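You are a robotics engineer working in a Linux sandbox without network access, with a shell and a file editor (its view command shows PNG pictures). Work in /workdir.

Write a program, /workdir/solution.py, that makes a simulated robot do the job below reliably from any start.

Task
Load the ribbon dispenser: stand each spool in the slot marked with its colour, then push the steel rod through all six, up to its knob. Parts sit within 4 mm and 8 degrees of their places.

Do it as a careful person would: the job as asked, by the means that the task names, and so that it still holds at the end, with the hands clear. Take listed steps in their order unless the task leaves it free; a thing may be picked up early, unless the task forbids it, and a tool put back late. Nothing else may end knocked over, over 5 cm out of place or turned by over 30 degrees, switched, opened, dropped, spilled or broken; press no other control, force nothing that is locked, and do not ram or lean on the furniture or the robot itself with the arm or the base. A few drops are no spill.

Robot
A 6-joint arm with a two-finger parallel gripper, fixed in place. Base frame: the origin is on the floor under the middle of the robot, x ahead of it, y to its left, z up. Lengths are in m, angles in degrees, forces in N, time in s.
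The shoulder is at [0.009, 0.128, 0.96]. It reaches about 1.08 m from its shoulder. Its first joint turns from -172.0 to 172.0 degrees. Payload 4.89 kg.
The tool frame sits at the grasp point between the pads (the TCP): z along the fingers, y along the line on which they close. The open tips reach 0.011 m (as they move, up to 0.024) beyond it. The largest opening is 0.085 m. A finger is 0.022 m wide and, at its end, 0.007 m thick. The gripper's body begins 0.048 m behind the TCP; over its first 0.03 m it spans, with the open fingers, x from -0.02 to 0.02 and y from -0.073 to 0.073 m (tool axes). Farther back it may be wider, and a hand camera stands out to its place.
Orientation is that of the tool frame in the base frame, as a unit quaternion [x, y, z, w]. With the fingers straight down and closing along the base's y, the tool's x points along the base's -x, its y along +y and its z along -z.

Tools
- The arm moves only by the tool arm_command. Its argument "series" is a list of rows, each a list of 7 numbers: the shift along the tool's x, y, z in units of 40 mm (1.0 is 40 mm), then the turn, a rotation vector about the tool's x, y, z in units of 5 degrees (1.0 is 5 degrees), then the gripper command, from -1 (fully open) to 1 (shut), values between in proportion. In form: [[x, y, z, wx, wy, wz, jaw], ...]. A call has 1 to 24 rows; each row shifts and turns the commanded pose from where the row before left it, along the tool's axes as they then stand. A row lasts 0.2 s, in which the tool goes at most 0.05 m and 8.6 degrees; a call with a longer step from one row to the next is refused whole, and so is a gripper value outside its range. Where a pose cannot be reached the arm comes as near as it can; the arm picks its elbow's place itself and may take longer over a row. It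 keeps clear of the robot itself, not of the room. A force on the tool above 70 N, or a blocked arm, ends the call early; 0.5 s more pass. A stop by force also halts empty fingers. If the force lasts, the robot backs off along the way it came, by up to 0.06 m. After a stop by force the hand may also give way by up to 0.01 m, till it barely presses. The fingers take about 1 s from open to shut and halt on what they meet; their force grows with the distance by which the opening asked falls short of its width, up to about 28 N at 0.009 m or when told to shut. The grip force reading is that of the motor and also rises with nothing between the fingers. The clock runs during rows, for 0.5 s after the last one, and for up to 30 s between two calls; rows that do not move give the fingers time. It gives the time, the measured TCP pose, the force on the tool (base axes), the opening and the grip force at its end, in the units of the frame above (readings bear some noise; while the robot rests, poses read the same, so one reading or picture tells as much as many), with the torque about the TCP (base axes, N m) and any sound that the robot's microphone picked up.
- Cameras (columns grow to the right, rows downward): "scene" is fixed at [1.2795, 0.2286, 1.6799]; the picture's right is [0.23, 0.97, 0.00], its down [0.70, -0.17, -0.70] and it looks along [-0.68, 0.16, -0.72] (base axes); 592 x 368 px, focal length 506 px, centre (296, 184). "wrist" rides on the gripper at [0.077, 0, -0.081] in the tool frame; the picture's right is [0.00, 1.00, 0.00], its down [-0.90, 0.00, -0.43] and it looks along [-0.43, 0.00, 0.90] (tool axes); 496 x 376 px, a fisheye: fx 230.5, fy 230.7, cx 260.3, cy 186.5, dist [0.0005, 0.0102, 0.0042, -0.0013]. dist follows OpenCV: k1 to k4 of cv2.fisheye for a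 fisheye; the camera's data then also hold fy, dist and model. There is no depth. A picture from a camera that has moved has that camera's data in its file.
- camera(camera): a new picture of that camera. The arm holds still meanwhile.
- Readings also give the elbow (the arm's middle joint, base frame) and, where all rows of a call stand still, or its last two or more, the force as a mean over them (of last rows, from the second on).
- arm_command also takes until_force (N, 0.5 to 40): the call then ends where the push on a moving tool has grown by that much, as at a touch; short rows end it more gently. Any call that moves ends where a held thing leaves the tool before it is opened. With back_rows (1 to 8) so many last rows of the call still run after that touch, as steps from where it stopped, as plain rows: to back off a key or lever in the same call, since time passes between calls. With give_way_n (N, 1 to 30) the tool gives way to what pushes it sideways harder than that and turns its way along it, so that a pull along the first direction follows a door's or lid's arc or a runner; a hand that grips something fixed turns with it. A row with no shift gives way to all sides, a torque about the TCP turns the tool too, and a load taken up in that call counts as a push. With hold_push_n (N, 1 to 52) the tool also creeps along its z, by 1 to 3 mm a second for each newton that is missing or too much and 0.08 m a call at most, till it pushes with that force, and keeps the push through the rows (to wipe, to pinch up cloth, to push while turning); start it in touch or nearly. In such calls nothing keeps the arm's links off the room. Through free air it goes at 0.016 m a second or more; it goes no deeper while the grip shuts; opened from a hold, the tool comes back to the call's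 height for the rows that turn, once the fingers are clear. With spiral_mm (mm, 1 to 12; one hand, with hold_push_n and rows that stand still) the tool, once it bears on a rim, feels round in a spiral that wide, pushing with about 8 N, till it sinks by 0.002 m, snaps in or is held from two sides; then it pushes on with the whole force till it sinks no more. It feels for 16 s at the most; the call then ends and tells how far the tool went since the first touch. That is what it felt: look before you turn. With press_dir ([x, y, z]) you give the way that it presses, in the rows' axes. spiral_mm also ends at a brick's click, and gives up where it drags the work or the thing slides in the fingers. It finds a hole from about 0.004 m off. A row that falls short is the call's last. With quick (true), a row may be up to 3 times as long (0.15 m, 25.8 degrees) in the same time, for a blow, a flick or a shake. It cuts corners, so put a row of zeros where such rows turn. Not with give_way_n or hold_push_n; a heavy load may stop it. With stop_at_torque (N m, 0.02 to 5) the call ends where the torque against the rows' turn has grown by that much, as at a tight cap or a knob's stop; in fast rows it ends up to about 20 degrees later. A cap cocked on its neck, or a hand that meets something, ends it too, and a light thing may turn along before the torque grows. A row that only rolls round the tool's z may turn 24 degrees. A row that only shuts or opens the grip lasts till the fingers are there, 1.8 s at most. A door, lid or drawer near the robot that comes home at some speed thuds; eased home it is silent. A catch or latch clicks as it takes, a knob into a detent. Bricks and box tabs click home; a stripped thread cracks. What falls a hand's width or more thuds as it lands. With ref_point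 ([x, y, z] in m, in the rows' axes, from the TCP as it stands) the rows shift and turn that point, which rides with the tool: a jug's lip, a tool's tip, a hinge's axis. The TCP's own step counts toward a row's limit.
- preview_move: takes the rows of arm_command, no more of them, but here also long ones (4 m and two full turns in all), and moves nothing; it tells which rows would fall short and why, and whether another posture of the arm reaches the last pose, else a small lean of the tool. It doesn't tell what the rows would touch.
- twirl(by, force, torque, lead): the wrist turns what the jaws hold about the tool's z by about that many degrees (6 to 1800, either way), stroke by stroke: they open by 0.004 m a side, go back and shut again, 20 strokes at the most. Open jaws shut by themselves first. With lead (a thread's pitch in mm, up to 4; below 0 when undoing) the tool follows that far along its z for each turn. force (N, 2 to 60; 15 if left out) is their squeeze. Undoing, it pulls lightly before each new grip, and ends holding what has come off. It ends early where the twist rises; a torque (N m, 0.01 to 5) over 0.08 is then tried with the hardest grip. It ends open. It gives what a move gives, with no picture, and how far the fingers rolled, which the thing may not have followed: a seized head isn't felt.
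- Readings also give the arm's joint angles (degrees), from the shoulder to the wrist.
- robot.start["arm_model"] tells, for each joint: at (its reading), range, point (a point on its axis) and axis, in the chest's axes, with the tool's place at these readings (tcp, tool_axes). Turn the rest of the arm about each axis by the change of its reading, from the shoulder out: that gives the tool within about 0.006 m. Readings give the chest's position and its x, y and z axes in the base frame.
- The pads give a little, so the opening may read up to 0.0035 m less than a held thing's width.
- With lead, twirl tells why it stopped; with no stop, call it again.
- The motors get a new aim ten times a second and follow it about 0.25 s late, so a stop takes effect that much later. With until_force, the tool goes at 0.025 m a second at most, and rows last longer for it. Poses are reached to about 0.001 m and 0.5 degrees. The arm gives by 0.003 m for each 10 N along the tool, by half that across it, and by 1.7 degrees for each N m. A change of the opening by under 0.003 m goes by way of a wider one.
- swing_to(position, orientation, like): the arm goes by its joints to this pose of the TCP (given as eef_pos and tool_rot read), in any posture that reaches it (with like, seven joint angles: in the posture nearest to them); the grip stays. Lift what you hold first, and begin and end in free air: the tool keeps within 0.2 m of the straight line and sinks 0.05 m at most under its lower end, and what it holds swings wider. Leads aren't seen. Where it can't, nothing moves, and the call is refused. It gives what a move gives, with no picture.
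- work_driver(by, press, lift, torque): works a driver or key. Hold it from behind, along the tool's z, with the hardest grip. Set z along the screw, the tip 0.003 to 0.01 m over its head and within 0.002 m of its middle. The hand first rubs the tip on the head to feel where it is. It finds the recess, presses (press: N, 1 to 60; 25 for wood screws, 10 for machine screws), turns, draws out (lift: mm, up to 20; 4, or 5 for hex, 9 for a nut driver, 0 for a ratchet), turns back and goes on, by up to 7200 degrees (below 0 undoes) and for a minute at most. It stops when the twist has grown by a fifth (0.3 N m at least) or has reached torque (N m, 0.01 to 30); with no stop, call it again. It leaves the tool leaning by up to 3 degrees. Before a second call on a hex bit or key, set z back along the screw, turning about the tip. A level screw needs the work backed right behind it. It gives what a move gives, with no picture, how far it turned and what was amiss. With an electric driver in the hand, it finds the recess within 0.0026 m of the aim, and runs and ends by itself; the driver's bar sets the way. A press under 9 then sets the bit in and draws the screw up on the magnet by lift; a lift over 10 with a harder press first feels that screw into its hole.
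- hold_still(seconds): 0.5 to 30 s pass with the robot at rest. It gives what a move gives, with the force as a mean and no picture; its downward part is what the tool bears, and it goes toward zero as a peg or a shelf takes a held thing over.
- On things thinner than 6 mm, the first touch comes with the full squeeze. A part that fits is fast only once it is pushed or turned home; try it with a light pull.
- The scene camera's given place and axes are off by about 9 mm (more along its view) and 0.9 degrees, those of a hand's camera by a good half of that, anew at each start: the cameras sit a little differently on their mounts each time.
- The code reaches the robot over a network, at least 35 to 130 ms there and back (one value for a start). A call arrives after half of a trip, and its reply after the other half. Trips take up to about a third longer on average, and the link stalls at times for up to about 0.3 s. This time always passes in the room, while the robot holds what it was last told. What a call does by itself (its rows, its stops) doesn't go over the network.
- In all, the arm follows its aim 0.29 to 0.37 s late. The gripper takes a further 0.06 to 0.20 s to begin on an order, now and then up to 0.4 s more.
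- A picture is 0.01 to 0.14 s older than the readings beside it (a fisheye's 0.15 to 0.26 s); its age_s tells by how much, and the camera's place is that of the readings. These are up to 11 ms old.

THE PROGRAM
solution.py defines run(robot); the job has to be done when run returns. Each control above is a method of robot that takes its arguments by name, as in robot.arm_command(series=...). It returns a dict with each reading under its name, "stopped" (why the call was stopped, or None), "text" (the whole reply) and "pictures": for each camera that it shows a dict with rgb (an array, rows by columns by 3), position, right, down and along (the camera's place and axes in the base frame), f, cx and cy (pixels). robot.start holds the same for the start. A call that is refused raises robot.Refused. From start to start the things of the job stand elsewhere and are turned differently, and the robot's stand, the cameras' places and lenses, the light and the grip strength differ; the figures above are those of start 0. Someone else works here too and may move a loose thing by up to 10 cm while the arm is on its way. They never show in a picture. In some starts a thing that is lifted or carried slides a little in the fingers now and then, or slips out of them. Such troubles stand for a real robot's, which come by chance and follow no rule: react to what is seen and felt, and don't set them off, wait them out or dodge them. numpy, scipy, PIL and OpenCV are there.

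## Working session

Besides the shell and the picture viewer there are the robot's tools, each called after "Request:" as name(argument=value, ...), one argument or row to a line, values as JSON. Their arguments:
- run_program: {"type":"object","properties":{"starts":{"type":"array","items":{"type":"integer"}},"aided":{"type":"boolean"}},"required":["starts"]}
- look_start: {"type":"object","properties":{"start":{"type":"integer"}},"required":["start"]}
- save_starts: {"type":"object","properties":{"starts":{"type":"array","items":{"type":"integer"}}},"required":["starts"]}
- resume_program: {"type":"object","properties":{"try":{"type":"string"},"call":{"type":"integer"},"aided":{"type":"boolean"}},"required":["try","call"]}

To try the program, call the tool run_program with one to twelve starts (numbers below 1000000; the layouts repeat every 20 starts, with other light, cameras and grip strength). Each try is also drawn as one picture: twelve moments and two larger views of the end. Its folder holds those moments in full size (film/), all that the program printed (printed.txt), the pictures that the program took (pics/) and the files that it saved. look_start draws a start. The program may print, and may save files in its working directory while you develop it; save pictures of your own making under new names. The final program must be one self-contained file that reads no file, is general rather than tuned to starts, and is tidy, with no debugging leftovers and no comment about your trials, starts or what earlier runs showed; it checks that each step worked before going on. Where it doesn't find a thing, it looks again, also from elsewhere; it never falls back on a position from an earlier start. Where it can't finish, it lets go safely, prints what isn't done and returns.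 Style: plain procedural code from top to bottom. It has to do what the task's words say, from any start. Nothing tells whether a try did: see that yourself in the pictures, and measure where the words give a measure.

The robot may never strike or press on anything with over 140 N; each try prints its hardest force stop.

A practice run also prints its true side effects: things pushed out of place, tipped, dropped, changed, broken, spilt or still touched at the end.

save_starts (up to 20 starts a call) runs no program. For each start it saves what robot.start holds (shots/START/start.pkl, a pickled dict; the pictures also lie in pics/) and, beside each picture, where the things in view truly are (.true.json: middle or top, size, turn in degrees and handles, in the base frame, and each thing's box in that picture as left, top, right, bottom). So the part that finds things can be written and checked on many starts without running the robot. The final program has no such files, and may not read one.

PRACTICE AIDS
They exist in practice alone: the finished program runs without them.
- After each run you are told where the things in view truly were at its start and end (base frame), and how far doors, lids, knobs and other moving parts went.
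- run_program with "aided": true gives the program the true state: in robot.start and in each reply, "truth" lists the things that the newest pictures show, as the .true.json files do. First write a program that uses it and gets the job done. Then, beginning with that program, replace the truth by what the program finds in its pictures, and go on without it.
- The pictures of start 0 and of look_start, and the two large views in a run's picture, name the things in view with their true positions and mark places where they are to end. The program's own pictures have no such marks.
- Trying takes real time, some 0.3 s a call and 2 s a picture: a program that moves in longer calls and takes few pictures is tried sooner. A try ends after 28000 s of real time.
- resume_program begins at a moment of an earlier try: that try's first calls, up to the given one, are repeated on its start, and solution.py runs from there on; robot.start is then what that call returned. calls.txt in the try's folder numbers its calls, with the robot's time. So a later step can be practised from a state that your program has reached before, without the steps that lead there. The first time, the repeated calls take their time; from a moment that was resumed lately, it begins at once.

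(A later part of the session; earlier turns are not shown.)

```bash
cd /workdir && ls && ls src dev && wc -l src/* && cat src/1_head.py src/2_vision.py
```

```text
__pycache__
dev
pics
runs
shots
solution.py
src
start0
dev:
build.sh
ed.py
fitgeo.py
geo.py
last.sh
lib.py
mont.py
mv.py
resume.py
show.sh
tail.py

src:
1_head.py
2_vision.py
3_motion.py
4_find.py
5_spools.py
6_rod.py
7_run.py
  246 src/1_head.py
  251 src/2_vision.py
  126 src/3_motion.py
  206 src/4_find.py
  133 src/5_spools.py
  143 src/6_rod.py
   49 src/7_run.py
 1154 total
"""Load the ribbon dispenser: six spools into their marked slots, then the rod through them.

Things are located by fitting simple solid models to the wrist camera's pictures.
A pose is (origin, axes); the x axis of each thing runs along the rod's direction.
"""
import cv2
import numpy as np
from scipy.optimize import least_squares, linear_sum_assignment
from scipy.spatial.transform import Rotation

UP = np.array([0.0, 0.0, 1.0])
COLOURS = ("red", "gold", "green", "pink", "blue", "white")

# Hue, tolerance of the hue, least and greatest saturation.
TINTS = {
    "red": (356, 16, 0.55, 2.0), "gold": (45, 9, 0.45, 2.0), "green": (138, 26, 0.38, 2.0),
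    "pink": (338, 20, 0.20, 0.58), "blue": (226, 20, 0.40, 2.0), "wood": (26, 12, 0.28, 2.0),
    "table": (182, 30, 0.07, 0.45),
}

# Sizes of the things, in m. The table's height is measured anew along with the camera's mount.
NOMINAL_TABLE_HEIGHT = 0.705
SLOT_PITCH = 0.026
PLATE_X = 0.0895
AXIS_HEIGHT = 0.041
SPOOL_RADIUS = 0.027
SPOOL_HALF_WIDTH = 0.010
HOLDER_AXIS_HEIGHT = 0.031
ROD_REACH = 0.188
KNOB_REACH = 0.012
ROD_IN_REST = (np.array([0.090, 0.0, 0.020]), np.eye(3))

# How far beyond the TCP the things are held, and the TCP's height over the table on its ways.
SPOOL_DEPTH = 0.009
ROD_DEPTH = 0.014
CARRY_HEIGHT = 0.115

# The openings with which the fingers come to a thing and leave it.
SPOOL_OPENING = 0.069
ROD_OPENING = 0.029

# The least soundness of a fit at which a thing counts as seen.
SOUND = {"dispenser": 0.35, "holder": 0.3, "rest": 0.4, "spool": 0.25, "rod": 0.35}
STANDS = ("dispenser", "holder", "rest")

# The arm: upper arm and forearm together, then the offsets of the wrist and the length of the hand.
ARM_LENGTH = 0.817
WRIST_OFFSETS = (0.134, 0.100)
HAND_LENGTH = 0.242

# The wrist camera's nominal mount in the tool frame.
CAMERA_PLACE = np.array([0.077, 0.0, -0.0815])
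CAMERA_AXES = np.array([[0, 1, 0], [-0.9026, 0, -0.4305], [-0.4305, 0, 0.9026]]).T

state = {}


class Unfinished(Exception):
    """The job cannot be carried on."""


# ---------------------------------------------------------------- geometry

def turn(axis, degrees):
    return Rotation.from_euler(axis, degrees, degrees=True).as_matrix()


def unit(v):
    return v / (np.linalg.norm(v, axis=-1, keepdims=True) + 1e-12)


def ramp(value, low, high):
    return np.clip((value - low) / (high - low), 0, 1)


def wrap(degrees, middle, period):
    return (degrees - middle + period / 2) % period - period / 2 + middle


def heading(pose):
    return np.degrees(np.arctan2(pose[1][1, 0], pose[1][0, 0]))


def slope(pose):
    return np.degrees(np.arcsin(np.clip(pose[1][2, 0], -1, 1)))


def point(pose, x, y, z):
    return pose[0] + pose[1] @ np.array([x, y, z], float)


def shifted(pose, x, y, z):
    return point(pose, x, y, z), pose[1]


def turned(pose, axis, degrees):
    return pose[0], pose[1] @ turn(axis, degrees)


def raised(pose, height):
    return pose[0] + height * UP, pose[1]


def compose(outer, inner):
    return outer[0] + outer[1] @ inner[0], outer[1] @ inner[1]


def relative(outer, pose):
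    return outer[1].T @ (pose[0] - outer[0]), outer[1].T @ pose[1]


def nudged(pose, change):
    """The pose shifted (m) and turned (degrees) along its own axes."""
    return compose(pose, (change[:3], Rotation.from_rotvec(change[3:6], degrees=True).as_matrix()))


def difference(pose, other):
    """The change that nudges the pose onto the other."""
    shift, axes = relative(pose, other)
    return np.r_[shift, Rotation.from_matrix(axes).as_rotvec(degrees=True)]


# ---------------------------------------------------------------- solid models

def box(tint, centre, half):
    return {"round": False, "tint": tint, "pose": (np.array(centre, float), np.eye(3)), "half": np.array(half)}


def cylinder(tint, x, half_length, radius):
    return {**box(tint, (x, 0, 0), (half_length, radius, radius)), "round": True}


def placed(solids, pose, tint=None):
    return [{**s, "pose": compose(pose, s["pose"]), "tint": tint or s["tint"]} for s in solids]


def slot_x(slot):
    return (slot - 2.5) * SLOT_PITCH


def dispenser_model(labels=()):
    """Origin on the table; the labels lie on the -y side, the entry hole at the +x end."""
    solids = [box("wood", (side * (PLATE_X - 0.0043), 0, 0.028), (0.0043, 0.034, 0.028)) for side in (-1, 1)]
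    solids.append(box("wood", (0, 0, 0.0128), (0.081, 0.0339, 0.0128)))
    solids.append(box("white" if labels else "label", (0, -0.0303, 0.0129), (0.0782, 0.0037, 0.0129)))
    for slot, colour in enumerate(labels):
        if colour != "white":
            solids.append(box(colour, (slot_x(slot), -0.0302, 0.0259), (0.0111, 0.0032, 0.0001)))
            solids.append(box(colour, (slot_x(slot), -0.0341, 0.016), (0.0111, 0.0001, 0.006)))
    return solids


def spool_model(colour):
    solids = [cylinder("white", side * 0.0093, 0.0007, SPOOL_RADIUS) for side in (-1, 1)]
    solids += [cylinder(colour, 0, 0.0086, 0.0255), cylinder("bore", 0, 0.01015, 0.007)]
    if colour == "white":
        return solids + [cylinder("white face", side * 0.01, 0.00005, SPOOL_RADIUS) for side in (-1, 1)]
    return solids + [cylinder(colour, 0, 0.01005, 0.0237), cylinder("white", 0, 0.0101, 0.0112)]


def holder_model():
    return [box("grey", (0, 0, 0.0075), (0.080, 0.034, 0.0075))]


def rest_model():
    posts = [box("wood", (x, y, 0.011), (0.006, 0.0047, 0.011)) for x in (-0.053, 0.053) for y in (-0.0092, 0.0092)]
    return [box("wood", (0, 0, 0.004), (0.060, 0.014, 0.004))] + posts


def spool_hull(margin=0.0):
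    return [cylinder("hidden", 0, SPOOL_HALF_WIDTH + margin, SPOOL_RADIUS + margin / 2)]


def rod_model():
    """Origin where the knob is gripped; the tip points along -x."""
    return [cylinder("grey", -0.097, 0.085, 0.004), cylinder("grey", -0.185, 0.003, 0.0022),
            cylinder("black", -0.002, 0.010, 0.0098), cylinder("black", 0.009, 0.001, 0.006)]


def tip_reach(gap):
    """How far the finger tips stand beyond the TCP at this opening."""
    return np.interp(gap, (0, 0.02, 0.04, 0.054, 0.07, 0.085), (0.024, 0.0235, 0.0215, 0.0185, 0.0155, 0.011))


def hand_model(gap):
    tip = tip_reach(gap)
    solids = [box("hidden", (0, 0, -0.063), (0.02, 0.073, 0.015))]
    for side in (-1, 1):
        solids.append(box("hidden", (0, side * (gap / 2 + 0.004), tip - 0.019), (0.012, 0.005, 0.02)))
        solids.append(box("hidden", (0, side * (gap / 2 + 0.015), tip - 0.055), (0.018, 0.022, 0.02)))
    return solids


def cast(origin, rays, solids):
    """For each ray, the distance to the first solid and that solid's tint."""
    nearest = np.full(len(rays), np.inf)
    index = np.full(len(rays), len(solids))
    for i, solid in enumerate(solids):
        centre, axes = solid["pose"]
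        o, d, half = (origin - centre) @ axes, rays @ axes + 1e-12, solid["half"]
        a, b = (-half - o) / d, (half - o) / d
        enter, leave = np.minimum(a, b).max(1), np.maximum(a, b).min(1)
        if solid["round"]:
            square = d[:, 1] ** 2 + d[:, 2] ** 2
            middle = -(d[:, 1:] @ o[1:]) / square
            span = np.sqrt(np.maximum(middle ** 2 - (o[1:] @ o[1:] - half[1] ** 2) / square, 0))
            enter, leave = np.maximum(enter, middle - span), np.minimum(leave, middle + span)
        hit = (enter < leave) & (enter > 0) & (enter < nearest)
        nearest[hit], index[hit] = enter[hit], i
    return nearest, np.array([s["tint"] for s in solids] + ["table"])[index]


def distances(points, solids):
    """For each point, about how far it is from the nearest solid; below 0 inside one."""
    nearest = np.full(len(points), np.inf)
    for solid in solids:
        local = np.abs((points - solid["pose"][0]) @ solid["pose"][1])
        if solid["round"]:
            local[:, 1] = np.hypot(local[:, 1], local[:, 2])
        nearest = np.minimum(nearest, (local - solid["half"]).max(1))
    return nearest


def outline(solid, eye, spacing):
    """Points and tangents along a solid's edges and its contour as seen from the eye."""
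    centre, axes = solid["pose"]
    half = solid["half"]
    points, tangents, lines = [], [], []
    if solid["round"]:
        angle = np.linspace(0, 2 * np.pi, max(8, int(2 * np.pi * half[1] / spacing)), endpoint=False)
        for side in (-1, 1):
            points.append(np.c_[np.full_like(angle, side), np.cos(angle), np.sin(angle)] * half)
            tangents.append(np.c_[0 * angle, -np.sin(angle), np.cos(angle)])
            o = (eye - centre) @ axes
            graze = np.arctan2(o[2], o[1]) + side * np.arccos(min(1, half[1] / (np.hypot(o[1], o[2]) + 1e-9)))
            lines.append((0, np.array([0, np.cos(graze), np.sin(graze)])))
    else:
        lines = [(k, np.roll([0, a, b], k)) for k in range(3) for a in (-1, 1) for b in (-1, 1) if half[k] > 0.001]
    for k, middle in lines:
        count = max(2, int(2 * half[k] / spacing))
        along = (np.arange(count) + 0.5) / count * 2 - 1
        points.append((middle + along[:, None] * np.eye(3)[k]) * half)
        tangents.append(np.tile(np.eye(3)[k], (count, 1)))
    return centre + np.vstack(points) @ axes.T, np.vstack(tangents) @ axes.T


# ---------------------------------------------------------------- pictures

def tint_maps(rgb):
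    """For each tint, how well each pixel matches it, from 0 to 1."""
    hue, saturation, value = cv2.split(cv2.cvtColor((rgb + 3) / 258, cv2.COLOR_RGB2HSV))
    maps = {}
    for name, (middle, width, least, most) in TINTS.items():
        maps[name] = (ramp(np.abs(wrap(hue - middle, 0, 360)), 1.25 * width, 0.75 * width)
                      * ramp(saturation, 0.75 * least, 1.25 * least) * ramp(saturation, most + 0.08, most - 0.08))
    weight = cv2.blur(maps["table"], (121, 121)) + 0.01
    overall = (value * maps["table"]).sum() / (maps["table"].sum() + 1)
    shade = value * weight / (cv2.blur(value * maps["table"], (121, 121)) + 0.01 * overall + 1e-6)
    grey = ramp(saturation, 0.28, 0.16) * (1 - maps["table"])
    maps["black"] = ramp(shade, 0.55, 0.3) * ramp(saturation, 0.45, 0.3)
    maps["white"] = maps["white face"] = grey * ramp(shade, 0.45, 1.0)
    maps["grey"] = grey * ramp(shade, 0.2, 0.4)
    maps["table"] = maps["table"] * ramp(shade, 0.2, 0.4)
    maps["label"] = np.minimum(sum(maps[colour] for colour in COLOURS if colour != "white"), 1)
    maps["bore"] = 0 * grey
    return {name: image.astype(np.float32) for name, image in maps.items()}


def make_view(picture, reading):
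    axes = np.array([picture["right"], picture["down"], picture["along"]]).T @ CAMERA_AXES.T
    rgb = cv2.GaussianBlur(picture["rgb"].astype(np.float32), (0, 0), 0.7)
    light = cv2.GaussianBlur(100 * (picture["rgb"].astype(np.float32) / 100) ** 2.2, (0, 0), 0.7)
    return {"rgb": rgb, "light": light, "maps": tint_maps(rgb), "gap": reading["finger_gap"],
            "tool": (np.array(reading["eef_pos"]), Rotation.from_matrix(axes).as_matrix()),
            "focal": np.array([picture["f"], picture["fy"]]),
            "centre": np.array([picture["cx"], picture["cy"]]), "dist": np.array(picture["dist"])}


def camera_pose(view, mount=None):
    return compose(view["tool"], nudged((CAMERA_PLACE, CAMERA_AXES), state["mount"] if mount is None else mount))


def project(view, points, mount=None):
    eye, axes = camera_pose(view, mount)
    local = (points - eye) @ axes
    radius = np.hypot(local[..., 0], local[..., 1]) + 1e-12
    angle = np.minimum(np.arctan2(radius, local[..., 2]), 1.6)
    bent = angle * np.polyval([*view["dist"][::-1], 1], angle ** 2)
    return view["centre"] + view["focal"] * local[..., :2] * (bent / radius)[..., None]


def in_frame(view, pixels):
    size = np.array(view["rgb"].shape[1::-1])
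    inside = ((pixels > 2) & (pixels < size - 3)).all(-1)
    return inside & (np.linalg.norm((pixels - view["centre"]) / view["focal"], axis=-1) < 1.08)


def sample(image, pixels):
    """The image's values at a two-dimensional array of pixels."""
    return cv2.remap(image, pixels.astype(np.float32), None, cv2.INTER_LINEAR)


def visible(view, points, others=()):
    eye = camera_pose(view)[0]
    depth, _ = cast(eye, unit(points - eye), placed(hand_model(view["gap"]), view["tool"]) + list(others))
    return in_frame(view, project(view, points)) & (depth > np.linalg.norm(points - eye, axis=1) - 0.001)


def borders(view, solids, others, offsets, spacing=4):
    """Where the view should show one tint next to another, so many pixels to either side of an edge.

    Gives the points on the edges, the steps to one side, and the tints on that side and the other.
    """
    eye = camera_pose(view)[0]
    pixel = np.linalg.norm(solids[0]["pose"][0] - eye) / view["focal"][0]
    points, tangents = map(np.vstack, zip(*[outline(s, eye, spacing * pixel) for s in solids]))
    keep = visible(view, points, solids + list(others))
    points, tangents = points[keep], tangents[keep]
    step = unit(np.cross(tangents, points - eye)) * np.linalg.norm(points - eye, axis=1)[:, None] / view["focal"][0]
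    points, step = np.tile(points, (len(offsets), 1)), np.vstack([step * offset for offset in offsets])
    scene = solids + list(others) + placed(hand_model(view["gap"]), view["tool"])
    left, right = (cast(eye, unit(points + side * step - eye), scene)[1] for side in (1, -1))
    keep = (left != right) & (left != "hidden") & (right != "hidden")
    keep &= in_frame(view, project(view, points + step)) & in_frame(view, project(view, points - step))
    return points[keep], step[keep], left[keep], right[keep]


def contrast(view, at_left, at_right, left, right):
    """How well pairs of pixels (one row for each border) show the expected tints, up to 1."""
    a, b = sample(view["rgb"], at_left), sample(view["rgb"], at_right)
    result = 0.25 * ramp(np.abs(a - b).sum(-1) / ((a + b).sum(-1) + 40), 0.01, 0.12)
    for tint in set(left) | set(right):
        sign = (left == tint).astype(float) - (right == tint)
        rows = sign != 0
        image = view["maps"][tint]
        result[rows] += 0.375 * sign[rows, None] * (sample(image, at_left[rows]) - sample(image, at_right[rows]))
    return result


def rate(views, model, pose, others=(), changes=np.zeros((1, 6)), offsets=(1.5, 3)):
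    """How well the model fits the views after each of these changes of its pose."""
    turns = Rotation.from_rotvec(changes[:, 3:], degrees=True).as_matrix()
    turns = pose[1] @ turns @ pose[1].T
    shifts = pose[0] + changes[:, :3] @ pose[1].T
    total, count = np.zeros(len(changes)), 10
    for view in views:
        found = borders(view, placed(model, pose), others, offsets)
        points, step, left, right = (part[::1 + len(found[0]) // 400] for part in found)
        if len(points):
            sides = [project(view, np.tensordot(points + side * step - pose[0], turns, (1, 2)) + shifts)
                     for side in (1, -1)]
            total += contrast(view, *sides, left, right).sum(0)
            count += len(points)
    return total / count


def search(views, model, pose, spread, others=()):
    """The best fitting pose within about this spread (m and degrees along the pose's axes), and its rating."""
    random = np.random.default_rng(0)
    for scale, count, offsets in ((1, 600, (3, 7)), (0.5, 300, (2, 5)), (0.25, 200, (1.5, 3)), (0.12, 200, (1.5, 3))):
        changes = random.uniform(-1, 1, (count, 6)) * spread * scale
        changes[0] = 0
        ratings = rate(views, model, pose, others, changes, offsets)
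        pose = nudged(pose, changes[ratings.argmax()])
    return pose, ratings.max()


def match_edges(view, solids, others, reach):
    """Pairs the model's edges with edges in the picture: points, their pixels, and the edges' normals."""
    points, step, left, right = borders(view, solids, others, (0.4,), spacing=3)
    if not len(points):
        return np.zeros((0, 3)), np.zeros((0, 2)), np.zeros((0, 2))
    pixels = project(view, points)
    normals = unit(project(view, points + step) - pixels)
    across = np.arange(-reach, reach + 0.01, 0.125)
    line, n = pixels[:, None] + across[:, None] * normals[:, None], normals[:, None]
    rise = sum(sample(view["light"], line + k * n) - sample(view["light"], line - k * n) for k in (0.3, 0.6, 0.9))
    rise = np.linalg.norm(rise, axis=-1)
    merit = rise * contrast(view, line + 1.2 * n, line - 1.2 * n, left, right)
    merit[:, 1:-1] *= (rise[:, 1:-1] >= rise[:, :-2]) & (rise[:, 1:-1] >= rise[:, 2:])
    merit[:, [0, -1]] = 0
    keep = merit.max(1) > 0.5
    return points[keep], line[np.arange(len(line)), merit.argmax(1)][keep], normals[keep]


def refine(views, model, pose, spread, others=(), reaches=(3, 2, 2)):
    """The pose that lays the model's edges on those in the views; spread says how far it may be off."""
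    spread, amount = np.array(spread), np.zeros(6)
    for reach in reaches:
        current = nudged(pose, amount * spread)
        matches = [match_edges(view, placed(model, current), others, reach) for view in views]

        def errors(x):
            origin, axes = nudged(pose, x * spread)
            return np.concatenate([0.4 * x] + [
                ((project(view, (points - current[0]) @ current[1] @ axes.T + origin) - pixels) * normals).sum(1)
                for view, (points, pixels, normals) in zip(views, matches)])

        amount = least_squares(errors, amount, loss="cauchy", f_scale=reach / 4, max_nfev=25).x
    return nudged(pose, amount * spread)


def fit_mount(views, model, poses):
    """Fits the camera's mount and one pose of the model to views that each have a pose of their own."""
    spread = np.array([0.02, 0.02, 0.02, 0, 0, 10, 0.008, 0.008, 0.008, 1, 1, 1])
    pose, amount = poses[0], np.r_[np.zeros(6), state["mount"] / spread[6:]]
    for reach in (3, 3, 2, 2):
        matches = [match_edges(view, placed(model, own), (), reach) for view, own in zip(views, poses)]

        def errors(x):
            origin, axes = nudged(pose, x[:6] * spread[:6])
            return np.concatenate([0.4 * x] + [
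                ((project(view, (points - own[0]) @ own[1] @ axes.T + origin, x[6:] * spread[6:]) - pixels)
                 * normals).sum(1) for view, own, (points, pixels, normals) in zip(views, poses, matches)])

        fit = least_squares(errors, amount, loss="soft_l1" if reach > 2 else "cauchy", f_scale=0.5, max_nfev=40)
        amount = fit.x
        state["mount"] = amount[6:] * spread[6:]
        poses = [nudged(pose, amount[:6] * spread[:6])] * len(views)
    return poses[0], np.median(np.abs(fit.fun))


def soundness(views, model, pose, others=()):
    """The poorer of the ratings of the model's lengthwise and crosswise edges."""
    sums, counts = np.zeros(2), np.full(2, 4)
    for view in views:
        points, step, left, right = borders(view, placed(model, pose), others, (1.5, 3))
        if len(points):
            values = contrast(view, *(project(view, points + s * step)[:, None] for s in (1, -1)), left, right)
            crosswise = (np.abs(unit(step) @ pose[1][:, 0]) > 0.4).astype(int)
            sums += np.bincount(crosswise, values[:, 0], 2)
            counts += np.bincount(crosswise, minlength=2)
    return (sums / counts).min()


def coverage(views, model, pose, tint, others=()):
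    """How much of the model's surface of this tint shows that tint; small if little of it is in sight."""
    solids = placed(model, pose)
    body = next(solid for solid in solids if solid["tint"] == tint and solid["half"][0] > 0.005)
    points = body["pose"][0] + np.random.default_rng(2).uniform(-0.8, 0.8, (200, 3)) * body["half"] @ pose[1].T
    total, count = 0, 15
    for view in views:
        eye = camera_pose(view)[0]
        depth, tints = cast(eye, unit(points - eye), solids)
        surface = eye + unit(points - eye)[tints == tint] * depth[tints == tint, None]
        surface = surface[visible(view, surface, others)]
        if len(surface):
            total += sample(view["maps"][tint], project(view, surface)[None]).sum()
            count += len(surface)
    return total / count


def patches(view, tints, height, size, count):
    """The places at this height where the view shows the clearest patches of these tints and about this size."""
    cell = 0.004
    line = np.arange(-0.55, 0.55, cell)
    eye = camera_pose(view)[0]
    grid = np.stack(np.broadcast_arrays(eye[0] + line[:, None], eye[1] + line, height), -1)
    pixels = project(view, grid)
    shown = sum(sample(view["maps"][tint], pixels) for tint in tints)
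    shown *= visible(view, grid.reshape(-1, 3)).reshape(shown.shape)
    disc = cv2.getStructuringElement(cv2.MORPH_ELLIPSE, (int(1.6 * size / cell) | 1,) * 2)
    wide = cv2.morphologyEx(cv2.dilate(shown, np.ones((3, 3))), cv2.MORPH_OPEN, disc)
    blurs = [cv2.GaussianBlur(np.maximum(shown - wide, 0), (0, 0), k * size / cell) for k in (0.4, 1.0)]
    on_table = ramp(cv2.blur(sample(view["maps"]["table"], pixels), (55, 55)), 0.05, 0.2)
    strength = (blurs[0] - 0.8 * blurs[1]) * on_table
    peaks = (strength == cv2.dilate(strength, np.ones((7, 7)))) & (strength > 0.015)
    return grid[peaks][np.argsort(-strength[peaks])][:count]


def best_fit(views, model, guesses, spread, others=()):
    """Tries the model around each guess; gives the best pose and its soundness."""
    changes = np.random.default_rng(1).uniform(-1, 1, (150, 6)) * spread
    rough = []
    for guess in guesses:
        ratings = rate(views, model, guess, others, changes, (2, 5))
        rough.append((ratings.max(), nudged(guess, changes[ratings.argmax()])))
    rough.sort(key=lambda entry: -entry[0])
    fits = [search(views, model, pose, 0.7 * np.array(spread), others) for _, pose in rough[:5]]
    if not fits:
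        return None, 0.0
    pose = max(fits, key=lambda fit: fit[1])[0]
    return pose, soundness(views, model, pose, others)


def read_colours(view, pose, y, z):
    """The colours at six slots' places on a thing, and how clearly the faintest one but white shows."""
    votes = np.zeros((6, len(COLOURS)))
    for slot in range(6):
        points = np.array([point(pose, slot_x(slot) + x, y + dy, z)
                           for x in np.linspace(-0.005, 0.005, 5) for dy in (-0.001, 0.001)])
        pixels, seen = project(view, points)[None], visible(view, points)
        votes[slot] = [np.mean(sample(view["maps"][colour], pixels)[0] * seen) for colour in COLOURS]
    order = linear_sum_assignment(-votes)[1]
    return [COLOURS[i] for i in order], min(votes[slot, i] for slot, i in enumerate(order) if COLOURS[i] != "white")
```

```bash
cd /workdir && cat src/3_motion.py src/4_find.py
```

```text
# ---------------------------------------------------------------- the arm

def hand_axes(yaw, pitch=0.0):
    """Fingers down. The camera sits on the side opposite the yaw; a pitch above 0 leans the tips its way."""
    return turn("z", yaw) @ np.diag([-1.0, 1.0, -1.0]) @ turn("y", pitch)


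def tool_pose():
    reading = state["reading"]
    return np.array(reading["eef_pos"]), Rotation.from_quat(reading["tool_rot"]).as_matrix()


def middle_yaw(position):
    """The hand's yaw at this place when the last joint is at the middle of its range."""
    return np.degrees(np.arctan2(position[1], position[0])) - 10


def hand_yaw(pose):
    return wrap(np.degrees(np.arctan2(-pose[1][0, 1], pose[1][1, 1])), middle_yaw(pose[0]), 360)


def slack(hand):
    """How much farther the arm could stretch with the hand at this pose."""
    wrist = point(hand, 0, 0, -HAND_LENGTH) - state["base"]
    bearing = np.arctan2(wrist[1], wrist[0]) - np.arcsin(min(1, WRIST_OFFSETS[0] / np.linalg.norm(wrist[:2])))
    side = turn("z", np.degrees(bearing))[:, 1]
    forearm_end = wrist - WRIST_OFFSETS[0] * side - WRIST_OFFSETS[1] * unit(np.cross(hand[1][:, 2], side))
    return ARM_LENGTH - np.linalg.norm(forearm_end)


def at_height(position, height):
    return np.array([position[0], position[1], state["table"] + height])


def command(robot, steps, **options):
    """Runs steps (m and degrees) and keeps track of the commanded pose, about which the readings scatter."""
    jaw = float(np.clip(1 - 2 * state["opening"] / 0.085, -1, 1))
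    rows = [[*map(float, step[:3] / 0.04), *map(float, step[3:] / 5), jaw] for step in steps]
    state["reading"] = robot.arm_command(series=rows, **options)
    stopped = state["reading"]["stopped"]
    for step in steps:
        state["aim"] = nudged(state["aim"], step)
    miss = difference(state["aim"], tool_pose())
    if stopped or np.linalg.norm(miss[:3]) > 0.004 or np.linalg.norm(miss[3:]) > 2:
        state.update(aim=tool_pose(), moves=1)
    elif np.any(steps):
        state["moves"] = min(state["moves"] + 1, 12)
        state["aim"] = nudged(state["aim"], miss / state["moves"])
    return stopped


def set_opening(robot, opening):
    state["opening"] = opening
    command(robot, np.zeros((1, 6)))
    return state["reading"]["finger_gap"]


def move(robot, target, speed=0.18, **options):
    """Moves in a straight line and tells whether the move ran to its end."""
    start = state["aim"]
    shift, swing = target[0] - start[0], hand_yaw(target) - hand_yaw(start)
    lean = Rotation.from_matrix((turn("z", swing) @ start[1]).T @ target[1]).as_rotvec(degrees=True)
    count = max(1, np.linalg.norm(shift) / (0.2 * speed), np.hypot(swing, np.linalg.norm(lean)) / 7.5)
    shares = np.ones(int(np.ceil(count))) if options else np.r_[0.4, np.ones(int(count)), 0.5, 0.2, 0.07]
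    steps, last = [], start
    for part in np.cumsum(shares) / shares.sum():
        pose = (start[0] + part * shift,
                turn("z", part * swing) @ start[1] @ Rotation.from_rotvec(part * lean, degrees=True).as_matrix())
        steps.append(difference(last, pose))
        last = pose
    steps += [np.zeros(6)] * 2
    stopped = any(command(robot, steps[first:first + 24], **options) for first in range(0, len(steps), 24))
    return not stopped and np.linalg.norm(tool_pose()[0] - target[0]) < 0.01


def rise(robot, height=CARRY_HEIGHT, speed=0.12):
    position, axes = state["aim"]
    return position[2] > state["table"] + height - 0.003 or move(robot, (at_height(position, height), axes), speed)


def travel(robot, target, speed=0.18):
    """Goes up and then across to this pose, or to the place over it at carrying height."""
    height = max(target[0][2] - state["table"], CARRY_HEIGHT)
    return rise(robot) and move(robot, (at_height(target[0], height), target[1]), speed)


def lower(robot, target, force=5):
    """Comes down on a pose from above, by feel; tells how far short of it the hand ended."""
    if travel(robot, raised(target, 0.04), 0.12):
        move(robot, target, 0.022, until_force=force)
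    return np.linalg.norm(tool_pose()[0] - target[0])


def look(robot):
    return make_view(robot.camera(camera="wrist")["pictures"]["wrist"], state["reading"])


def look_at(robot, place, yaw, pitch, distance):
    """A view of a place from this distance, or from as near to there as the arm gets with ease."""
    axes = hand_axes(yaw, pitch)
    position = place - axes @ (CAMERA_PLACE + distance * CAMERA_AXES[:, 2])
    position[2] = max(position[2], state["table"] + CARRY_HEIGHT)
    position[:2] *= max(1, 0.36 / np.linalg.norm(position[:2]))
    while slack((position, axes)) < 0.02:
        position[:2] *= 0.99
    if not (travel(robot, (position, axes)) or travel(robot, (position, axes))) and state["reading"]["stopped"]:
        raise Unfinished("the arm was stopped on its way to a viewpoint")
    return look(robot)


def hand_for(pose):
    """The hand's pose that brings the held thing to this pose."""
    return compose(pose, relative(state["held"], (np.zeros(3), np.eye(3))))


def close_on(robot, pose):
    """Shuts the fingers on a thing at this pose, which they centre between them."""
    set_opening(robot, 0)
    offset, axes = relative(tool_pose(), pose)
    state["held"] = offset * (1, 0, 1), axes


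def holds(width):
    return state["opening"] == 0 and abs(state["reading"]["finger_gap"] - width) < 0.004


# ---------------------------------------------------------------- finding the things

def seat_pose(colour):
    return shifted(state["dispenser"], slot_x(state["labels"].index(colour)), 0, AXIS_HEIGHT)


def holder_place(x):
    return np.array([x, 0, HOLDER_AXIS_HEIGHT]), np.eye(3)


def stocked_holder(stock):
    return holder_model() + [s for colour, x in stock for s in placed(spool_model(colour), holder_place(x))]


def stand_model(name):
    """The model of the dispenser, the spools' holder or the rod's rest, with what is known to be on it."""
    if name == "dispenser":
        return dispenser_model(state["labels"]) + [
            s for colour in state["loaded"]
            for s in placed(spool_hull(0.002), relative(state["dispenser"], seat_pose(colour)))]
    if name == "holder":
        return stocked_holder(state["stock"].items() if "stock" in state else [("label", slot_x(i)) for i in range(6)])
    return rest_model() + (placed(rod_model(), ROD_IN_REST) if state["rod at rest"] else [])


def scenery():
    """The solids of all three stands where they were last seen."""
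    return [solid for name in STANDS for solid in placed(stand_model(name), state[name])]


def overviews(robot, middle):
    """Views from high over this place, then from around it."""
    for dx, dy, yaw in ((0, 0, 90), (0.12, 0.08, 60), (-0.12, 0.08, 110), (0, -0.12, 90), (0.3, 0, 0), (0, 0.2, 90)):
        yield look_at(robot, at_height(middle + (dx, dy, 0), 0), yaw, 15, 0.38)


def landmarks(name):
    """The patches that give a stand away: their tints, size, height and possible places along the stand."""
    if name == "dispenser":
        return [(("wood", "label"), 0.09, 0.03, (-0.03, 0, 0.03))]
    if name == "rest":
        return [(("wood",), 0.05, 0.015, (-0.03, 0, 0.03)), (("black",), 0.025, 0.02, (0.088,))]
    if "stock" not in state:
        return [(("blue",), 0.035, 0.05, [slot_x(slot) for slot in range(3)])]
    return [((colour,), 0.035, 0.05, (x,)) for colour, x in state["stock"].items()][:3]


def spot_stand(view, name):
    """The rough pose of a stand if this view shows it."""
    guesses = [(at_height(place - x * turn("z", yaw)[:, 0], 0), turn("z", yaw))
               for tints, size, height, offsets in landmarks(name)
               for place in patches(view, tints, state["table"] + height, size, 3)
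               for x in offsets for yaw in range(0, 360, 20)]
    pose, sound = best_fit([view], stand_model(name), guesses, (0.016, 0.016, state["doubt"], 0, 0, 11))
    return pose if sound > SOUND[name] else None


def find_stand(robot, name, middle):
    for view in overviews(robot, middle):
        pose = spot_stand(view, name)
        if pose is not None:
            state[name] = pose
            return
    raise Unfinished(f"the {name} was not found")


def follow_stand(view, name, others=()):
    """Updates a stand's pose from a close view; tells whether it is still about where it was."""
    model = stand_model(name)
    pose = at_height(state[name][0], 0), state[name][1]
    pose, _ = search([view], model, pose, (0.014, 0.014, 0, 0, 0, 6), others)
    pose = refine([view], model, pose, (0.003, 0.003, 0, 0, 0, 2), others)
    if soundness([view], model, pose, others) < SOUND[name]:
        return False
    change = difference(state[name], pose)
    slight = np.linalg.norm(change[:3]) < 0.002 and abs(change[5]) < 1
    state[name] = nudged(state[name], 0.35 * change) if slight else pose
    return True


def inspect_stand(robot, name, swing=0):
    """Looks closely at a stand, after searching for it if it is not where it was."""
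    for _ in range(3):
        pose = state[name]
        view = look_at(robot, at_height(pose[0], 0.03), wrap(heading(pose), 20, 180) + swing, 15, 0.21)
        if follow_stand(view, name):
            return view
        find_stand(robot, name, pose[0])
    raise Unfinished(f"the {name} could not be made out")


def survey(robot):
    """Finds the three stands, beginning where the scene camera is aimed."""
    scene = robot.start["pictures"]["scene"]
    eye, along = np.array(scene["position"]), np.array(scene["along"])
    for view in overviews(robot, eye + along * (state["table"] - eye[2]) / along[2]):
        for name in STANDS:
            if state.get(name) is None:
                state[name] = spot_stand(view, name)
        missing = [name for name in STANDS if state[name] is None]
        if not missing:
            return
    raise Unfinished("not found: " + ", ".join(missing))


def study_dispenser(robot):
    """Reads the labels and measures the dispenser's pose, the table's height and the camera's mount."""
    middle, yaw = at_height(state["dispenser"][0], 0.03), wrap(heading(state["dispenser"]), 20, 180)
    views = [look_at(robot, middle, yaw + 90, 25, 0.19)]
    guesses = [nudged(state["dispenser"], np.array([0, 0, 0, 0, 0, flip])) for flip in (0, 180)]
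    pose, _ = best_fit(views, dispenser_model(), guesses, (0.02, 0.02, 0.015, 0, 0, 6))
    pose = refine(views, dispenser_model(), pose, (0.01, 0.01, 0.01, 0, 0, 5))
    labels, clearness = read_colours(views[0], pose, -0.030, 0.026)
    if clearness < 0.3:
        return False
    model = dispenser_model(labels)
    views += [look_at(robot, point(pose, 0, 0, 0.03), yaw + swing, pitch, 0.18)
              for swing, pitch in ((150, 0), (90, -12), (0, 25), (-30, 0), (0, 0))]
    fits = [search([view], model, pose, (0.018, 0.018, 0.008, 0, 0, 3)) for view in views]
    if min(rating for _, rating in fits) < 0.45:
        return False
    poses = [refine([view], model, fit[0], (0.01, 0.01, 0.01, 0, 0, 3)) for view, fit in zip(views, fits)]
    pose, scatter = fit_mount(views, model, poses)
    if scatter > 0.8 or min(soundness([view], model, pose) for view in views) < SOUND["dispenser"]:
        state["mount"] = np.zeros(6)
        return False
    state.update(dispenser=pose, labels=labels, table=pose[0][2], doubt=0)
    return True


def study_holder(robot):
    """Reads which spool stands where in the holder."""
    view = inspect_stand(robot, "holder")
    colours, clearness = read_colours(view, state["holder"], 0, HOLDER_AXIS_HEIGHT + 0.0255)
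    if clearness < 0.3:
        return False
    state["stock"] = {colour: slot_x(slot) for slot, colour in enumerate(colours)}
    return True


def find_loose(robot, name, near):
    """The pose of the rod or of the spool of a colour, however it lies, and the two views that show it."""
    if name == "rod":
        model, tint, size, least = rod_model(), "black", 0.025, SOUND["rod"]
        attitudes = [(yaw, 0) for yaw in range(0, 360, 12)]
        heights, spread = (0.012, 0.04), np.array([0.008, 0.008, 0.012, 0, 12, 7])
    else:
        model, tint, size, least = spool_model(name), name, 0.045, SOUND["spool"]
        attitudes = [(0, 90)] + [(yaw, 0) for yaw in range(0, 180, 30)] + [(yaw, 45) for yaw in range(0, 360, 45)]
        heights, spread = (0.012, 0.03, 0.05, 0.07), np.array([0.011, 0.011, 0.011, 0, 22, 20])
    turns = [turn("z", yaw) @ turn("y", tilt) for yaw, tilt in attitudes]

    def fit(views, guesses):
        guesses = [guess for guess in guesses if distances(guess[0][None], scenery())[0] > -0.003]
        pose, sound = best_fit(views, model, guesses, spread, scenery())
        return pose, sound and sound * ramp(coverage(views, model, pose, tint, scenery()), 0.2, 0.45)

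    for view in overviews(robot, near):
        eye = camera_pose(view)[0]
        leads = [fit([view], [(place + (eye - place) * (height - 0.03) / (eye - place)[2], axes)
                              for height in heights for axes in turns])
                 for place in patches(view, (tint,), state["table"] + 0.03, size, 7)]
        for lead, sound in sorted(leads, key=lambda entry: -entry[1])[:3]:
            if sound < least / 2:
                break
            views = [look_at(robot, point(lead, -0.05 * (name == "rod"), 0, 0), yaw, 0, 0.22) for yaw in (110, 0)]
            places = [at_height(lead[0], max(0.01, lead[0][2] - state["table"] + lift)) for lift in (-0.015, 0, 0.015)]
            pose, sound = fit(views, [(place, axes) for place in places for axes in [lead[1]] + turns])
            if sound > least / 2:
                pose, _ = search(views, model, pose, spread / 3, scenery())
                pose = refine(views, model, pose, spread / 3, scenery())
                if soundness(views, model, pose, scenery()) > least and pose[0][2] > state["table"] + 0.006:
                    return pose, views
    raise Unfinished(f"the {name} was not found" if name == "rod" else f"the {name} spool was not found")


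def bareness(views, points):
    """How surely the views show bare table under each of these points, from 0 to 1."""
    ground = points * (1, 1, 0) + state["table"] * UP
    pixels = [project(view, ground) for view in views]
    return np.max([sample(cv2.erode(view["maps"]["table"], np.ones((11, 11))), at[None])[0] * in_frame(view, at)
                   for view, at in zip(views, pixels)], axis=0)


def choose_hand(options, opening, views):
    """Of options (cost, the hand's pose, ...), the cheapest one that leaves the hand room."""
    bulk = [box("hidden", (0, 0, -0.15), (0.04, 0.045, 0.07)), box("hidden", (0.07, 0, -0.095), (0.035, 0.025, 0.025))]
    hull = np.vstack([outline(solid, UP, 0.009)[0] for solid in hand_model(opening)]
                     + [outline(solid, UP, 0.025)[0] for solid in bulk])
    solids, best = scenery(), (np.inf, None)
    for option in sorted(options, key=lambda entry: entry[0]):
        cost, hand = option[:2]
        if cost >= best[0]:
            break
        points = hand[0] + hull @ hand[1].T
        heights = points[:, 2] - state["table"]
        room = min(heights.min() + 0.003, distances(np.vstack([points, points + 0.02 * UP]), solids).min())
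        cost += 1000 * max(0, 0.002 - room) + 1000 * max(0, 0.012 - slack(raised(hand, 0.07)))
        cost += 0.1 * max(0, abs(hand_yaw(hand) - middle_yaw(hand[0])) - 150)
        if hand[1][2, 2] > -0.87:
            cost += 0.03 * np.sum((1 - bareness(views, points)) * (heights < 0.06))
        if cost < best[0]:
            best = cost, option
    return best[1][1:]
```

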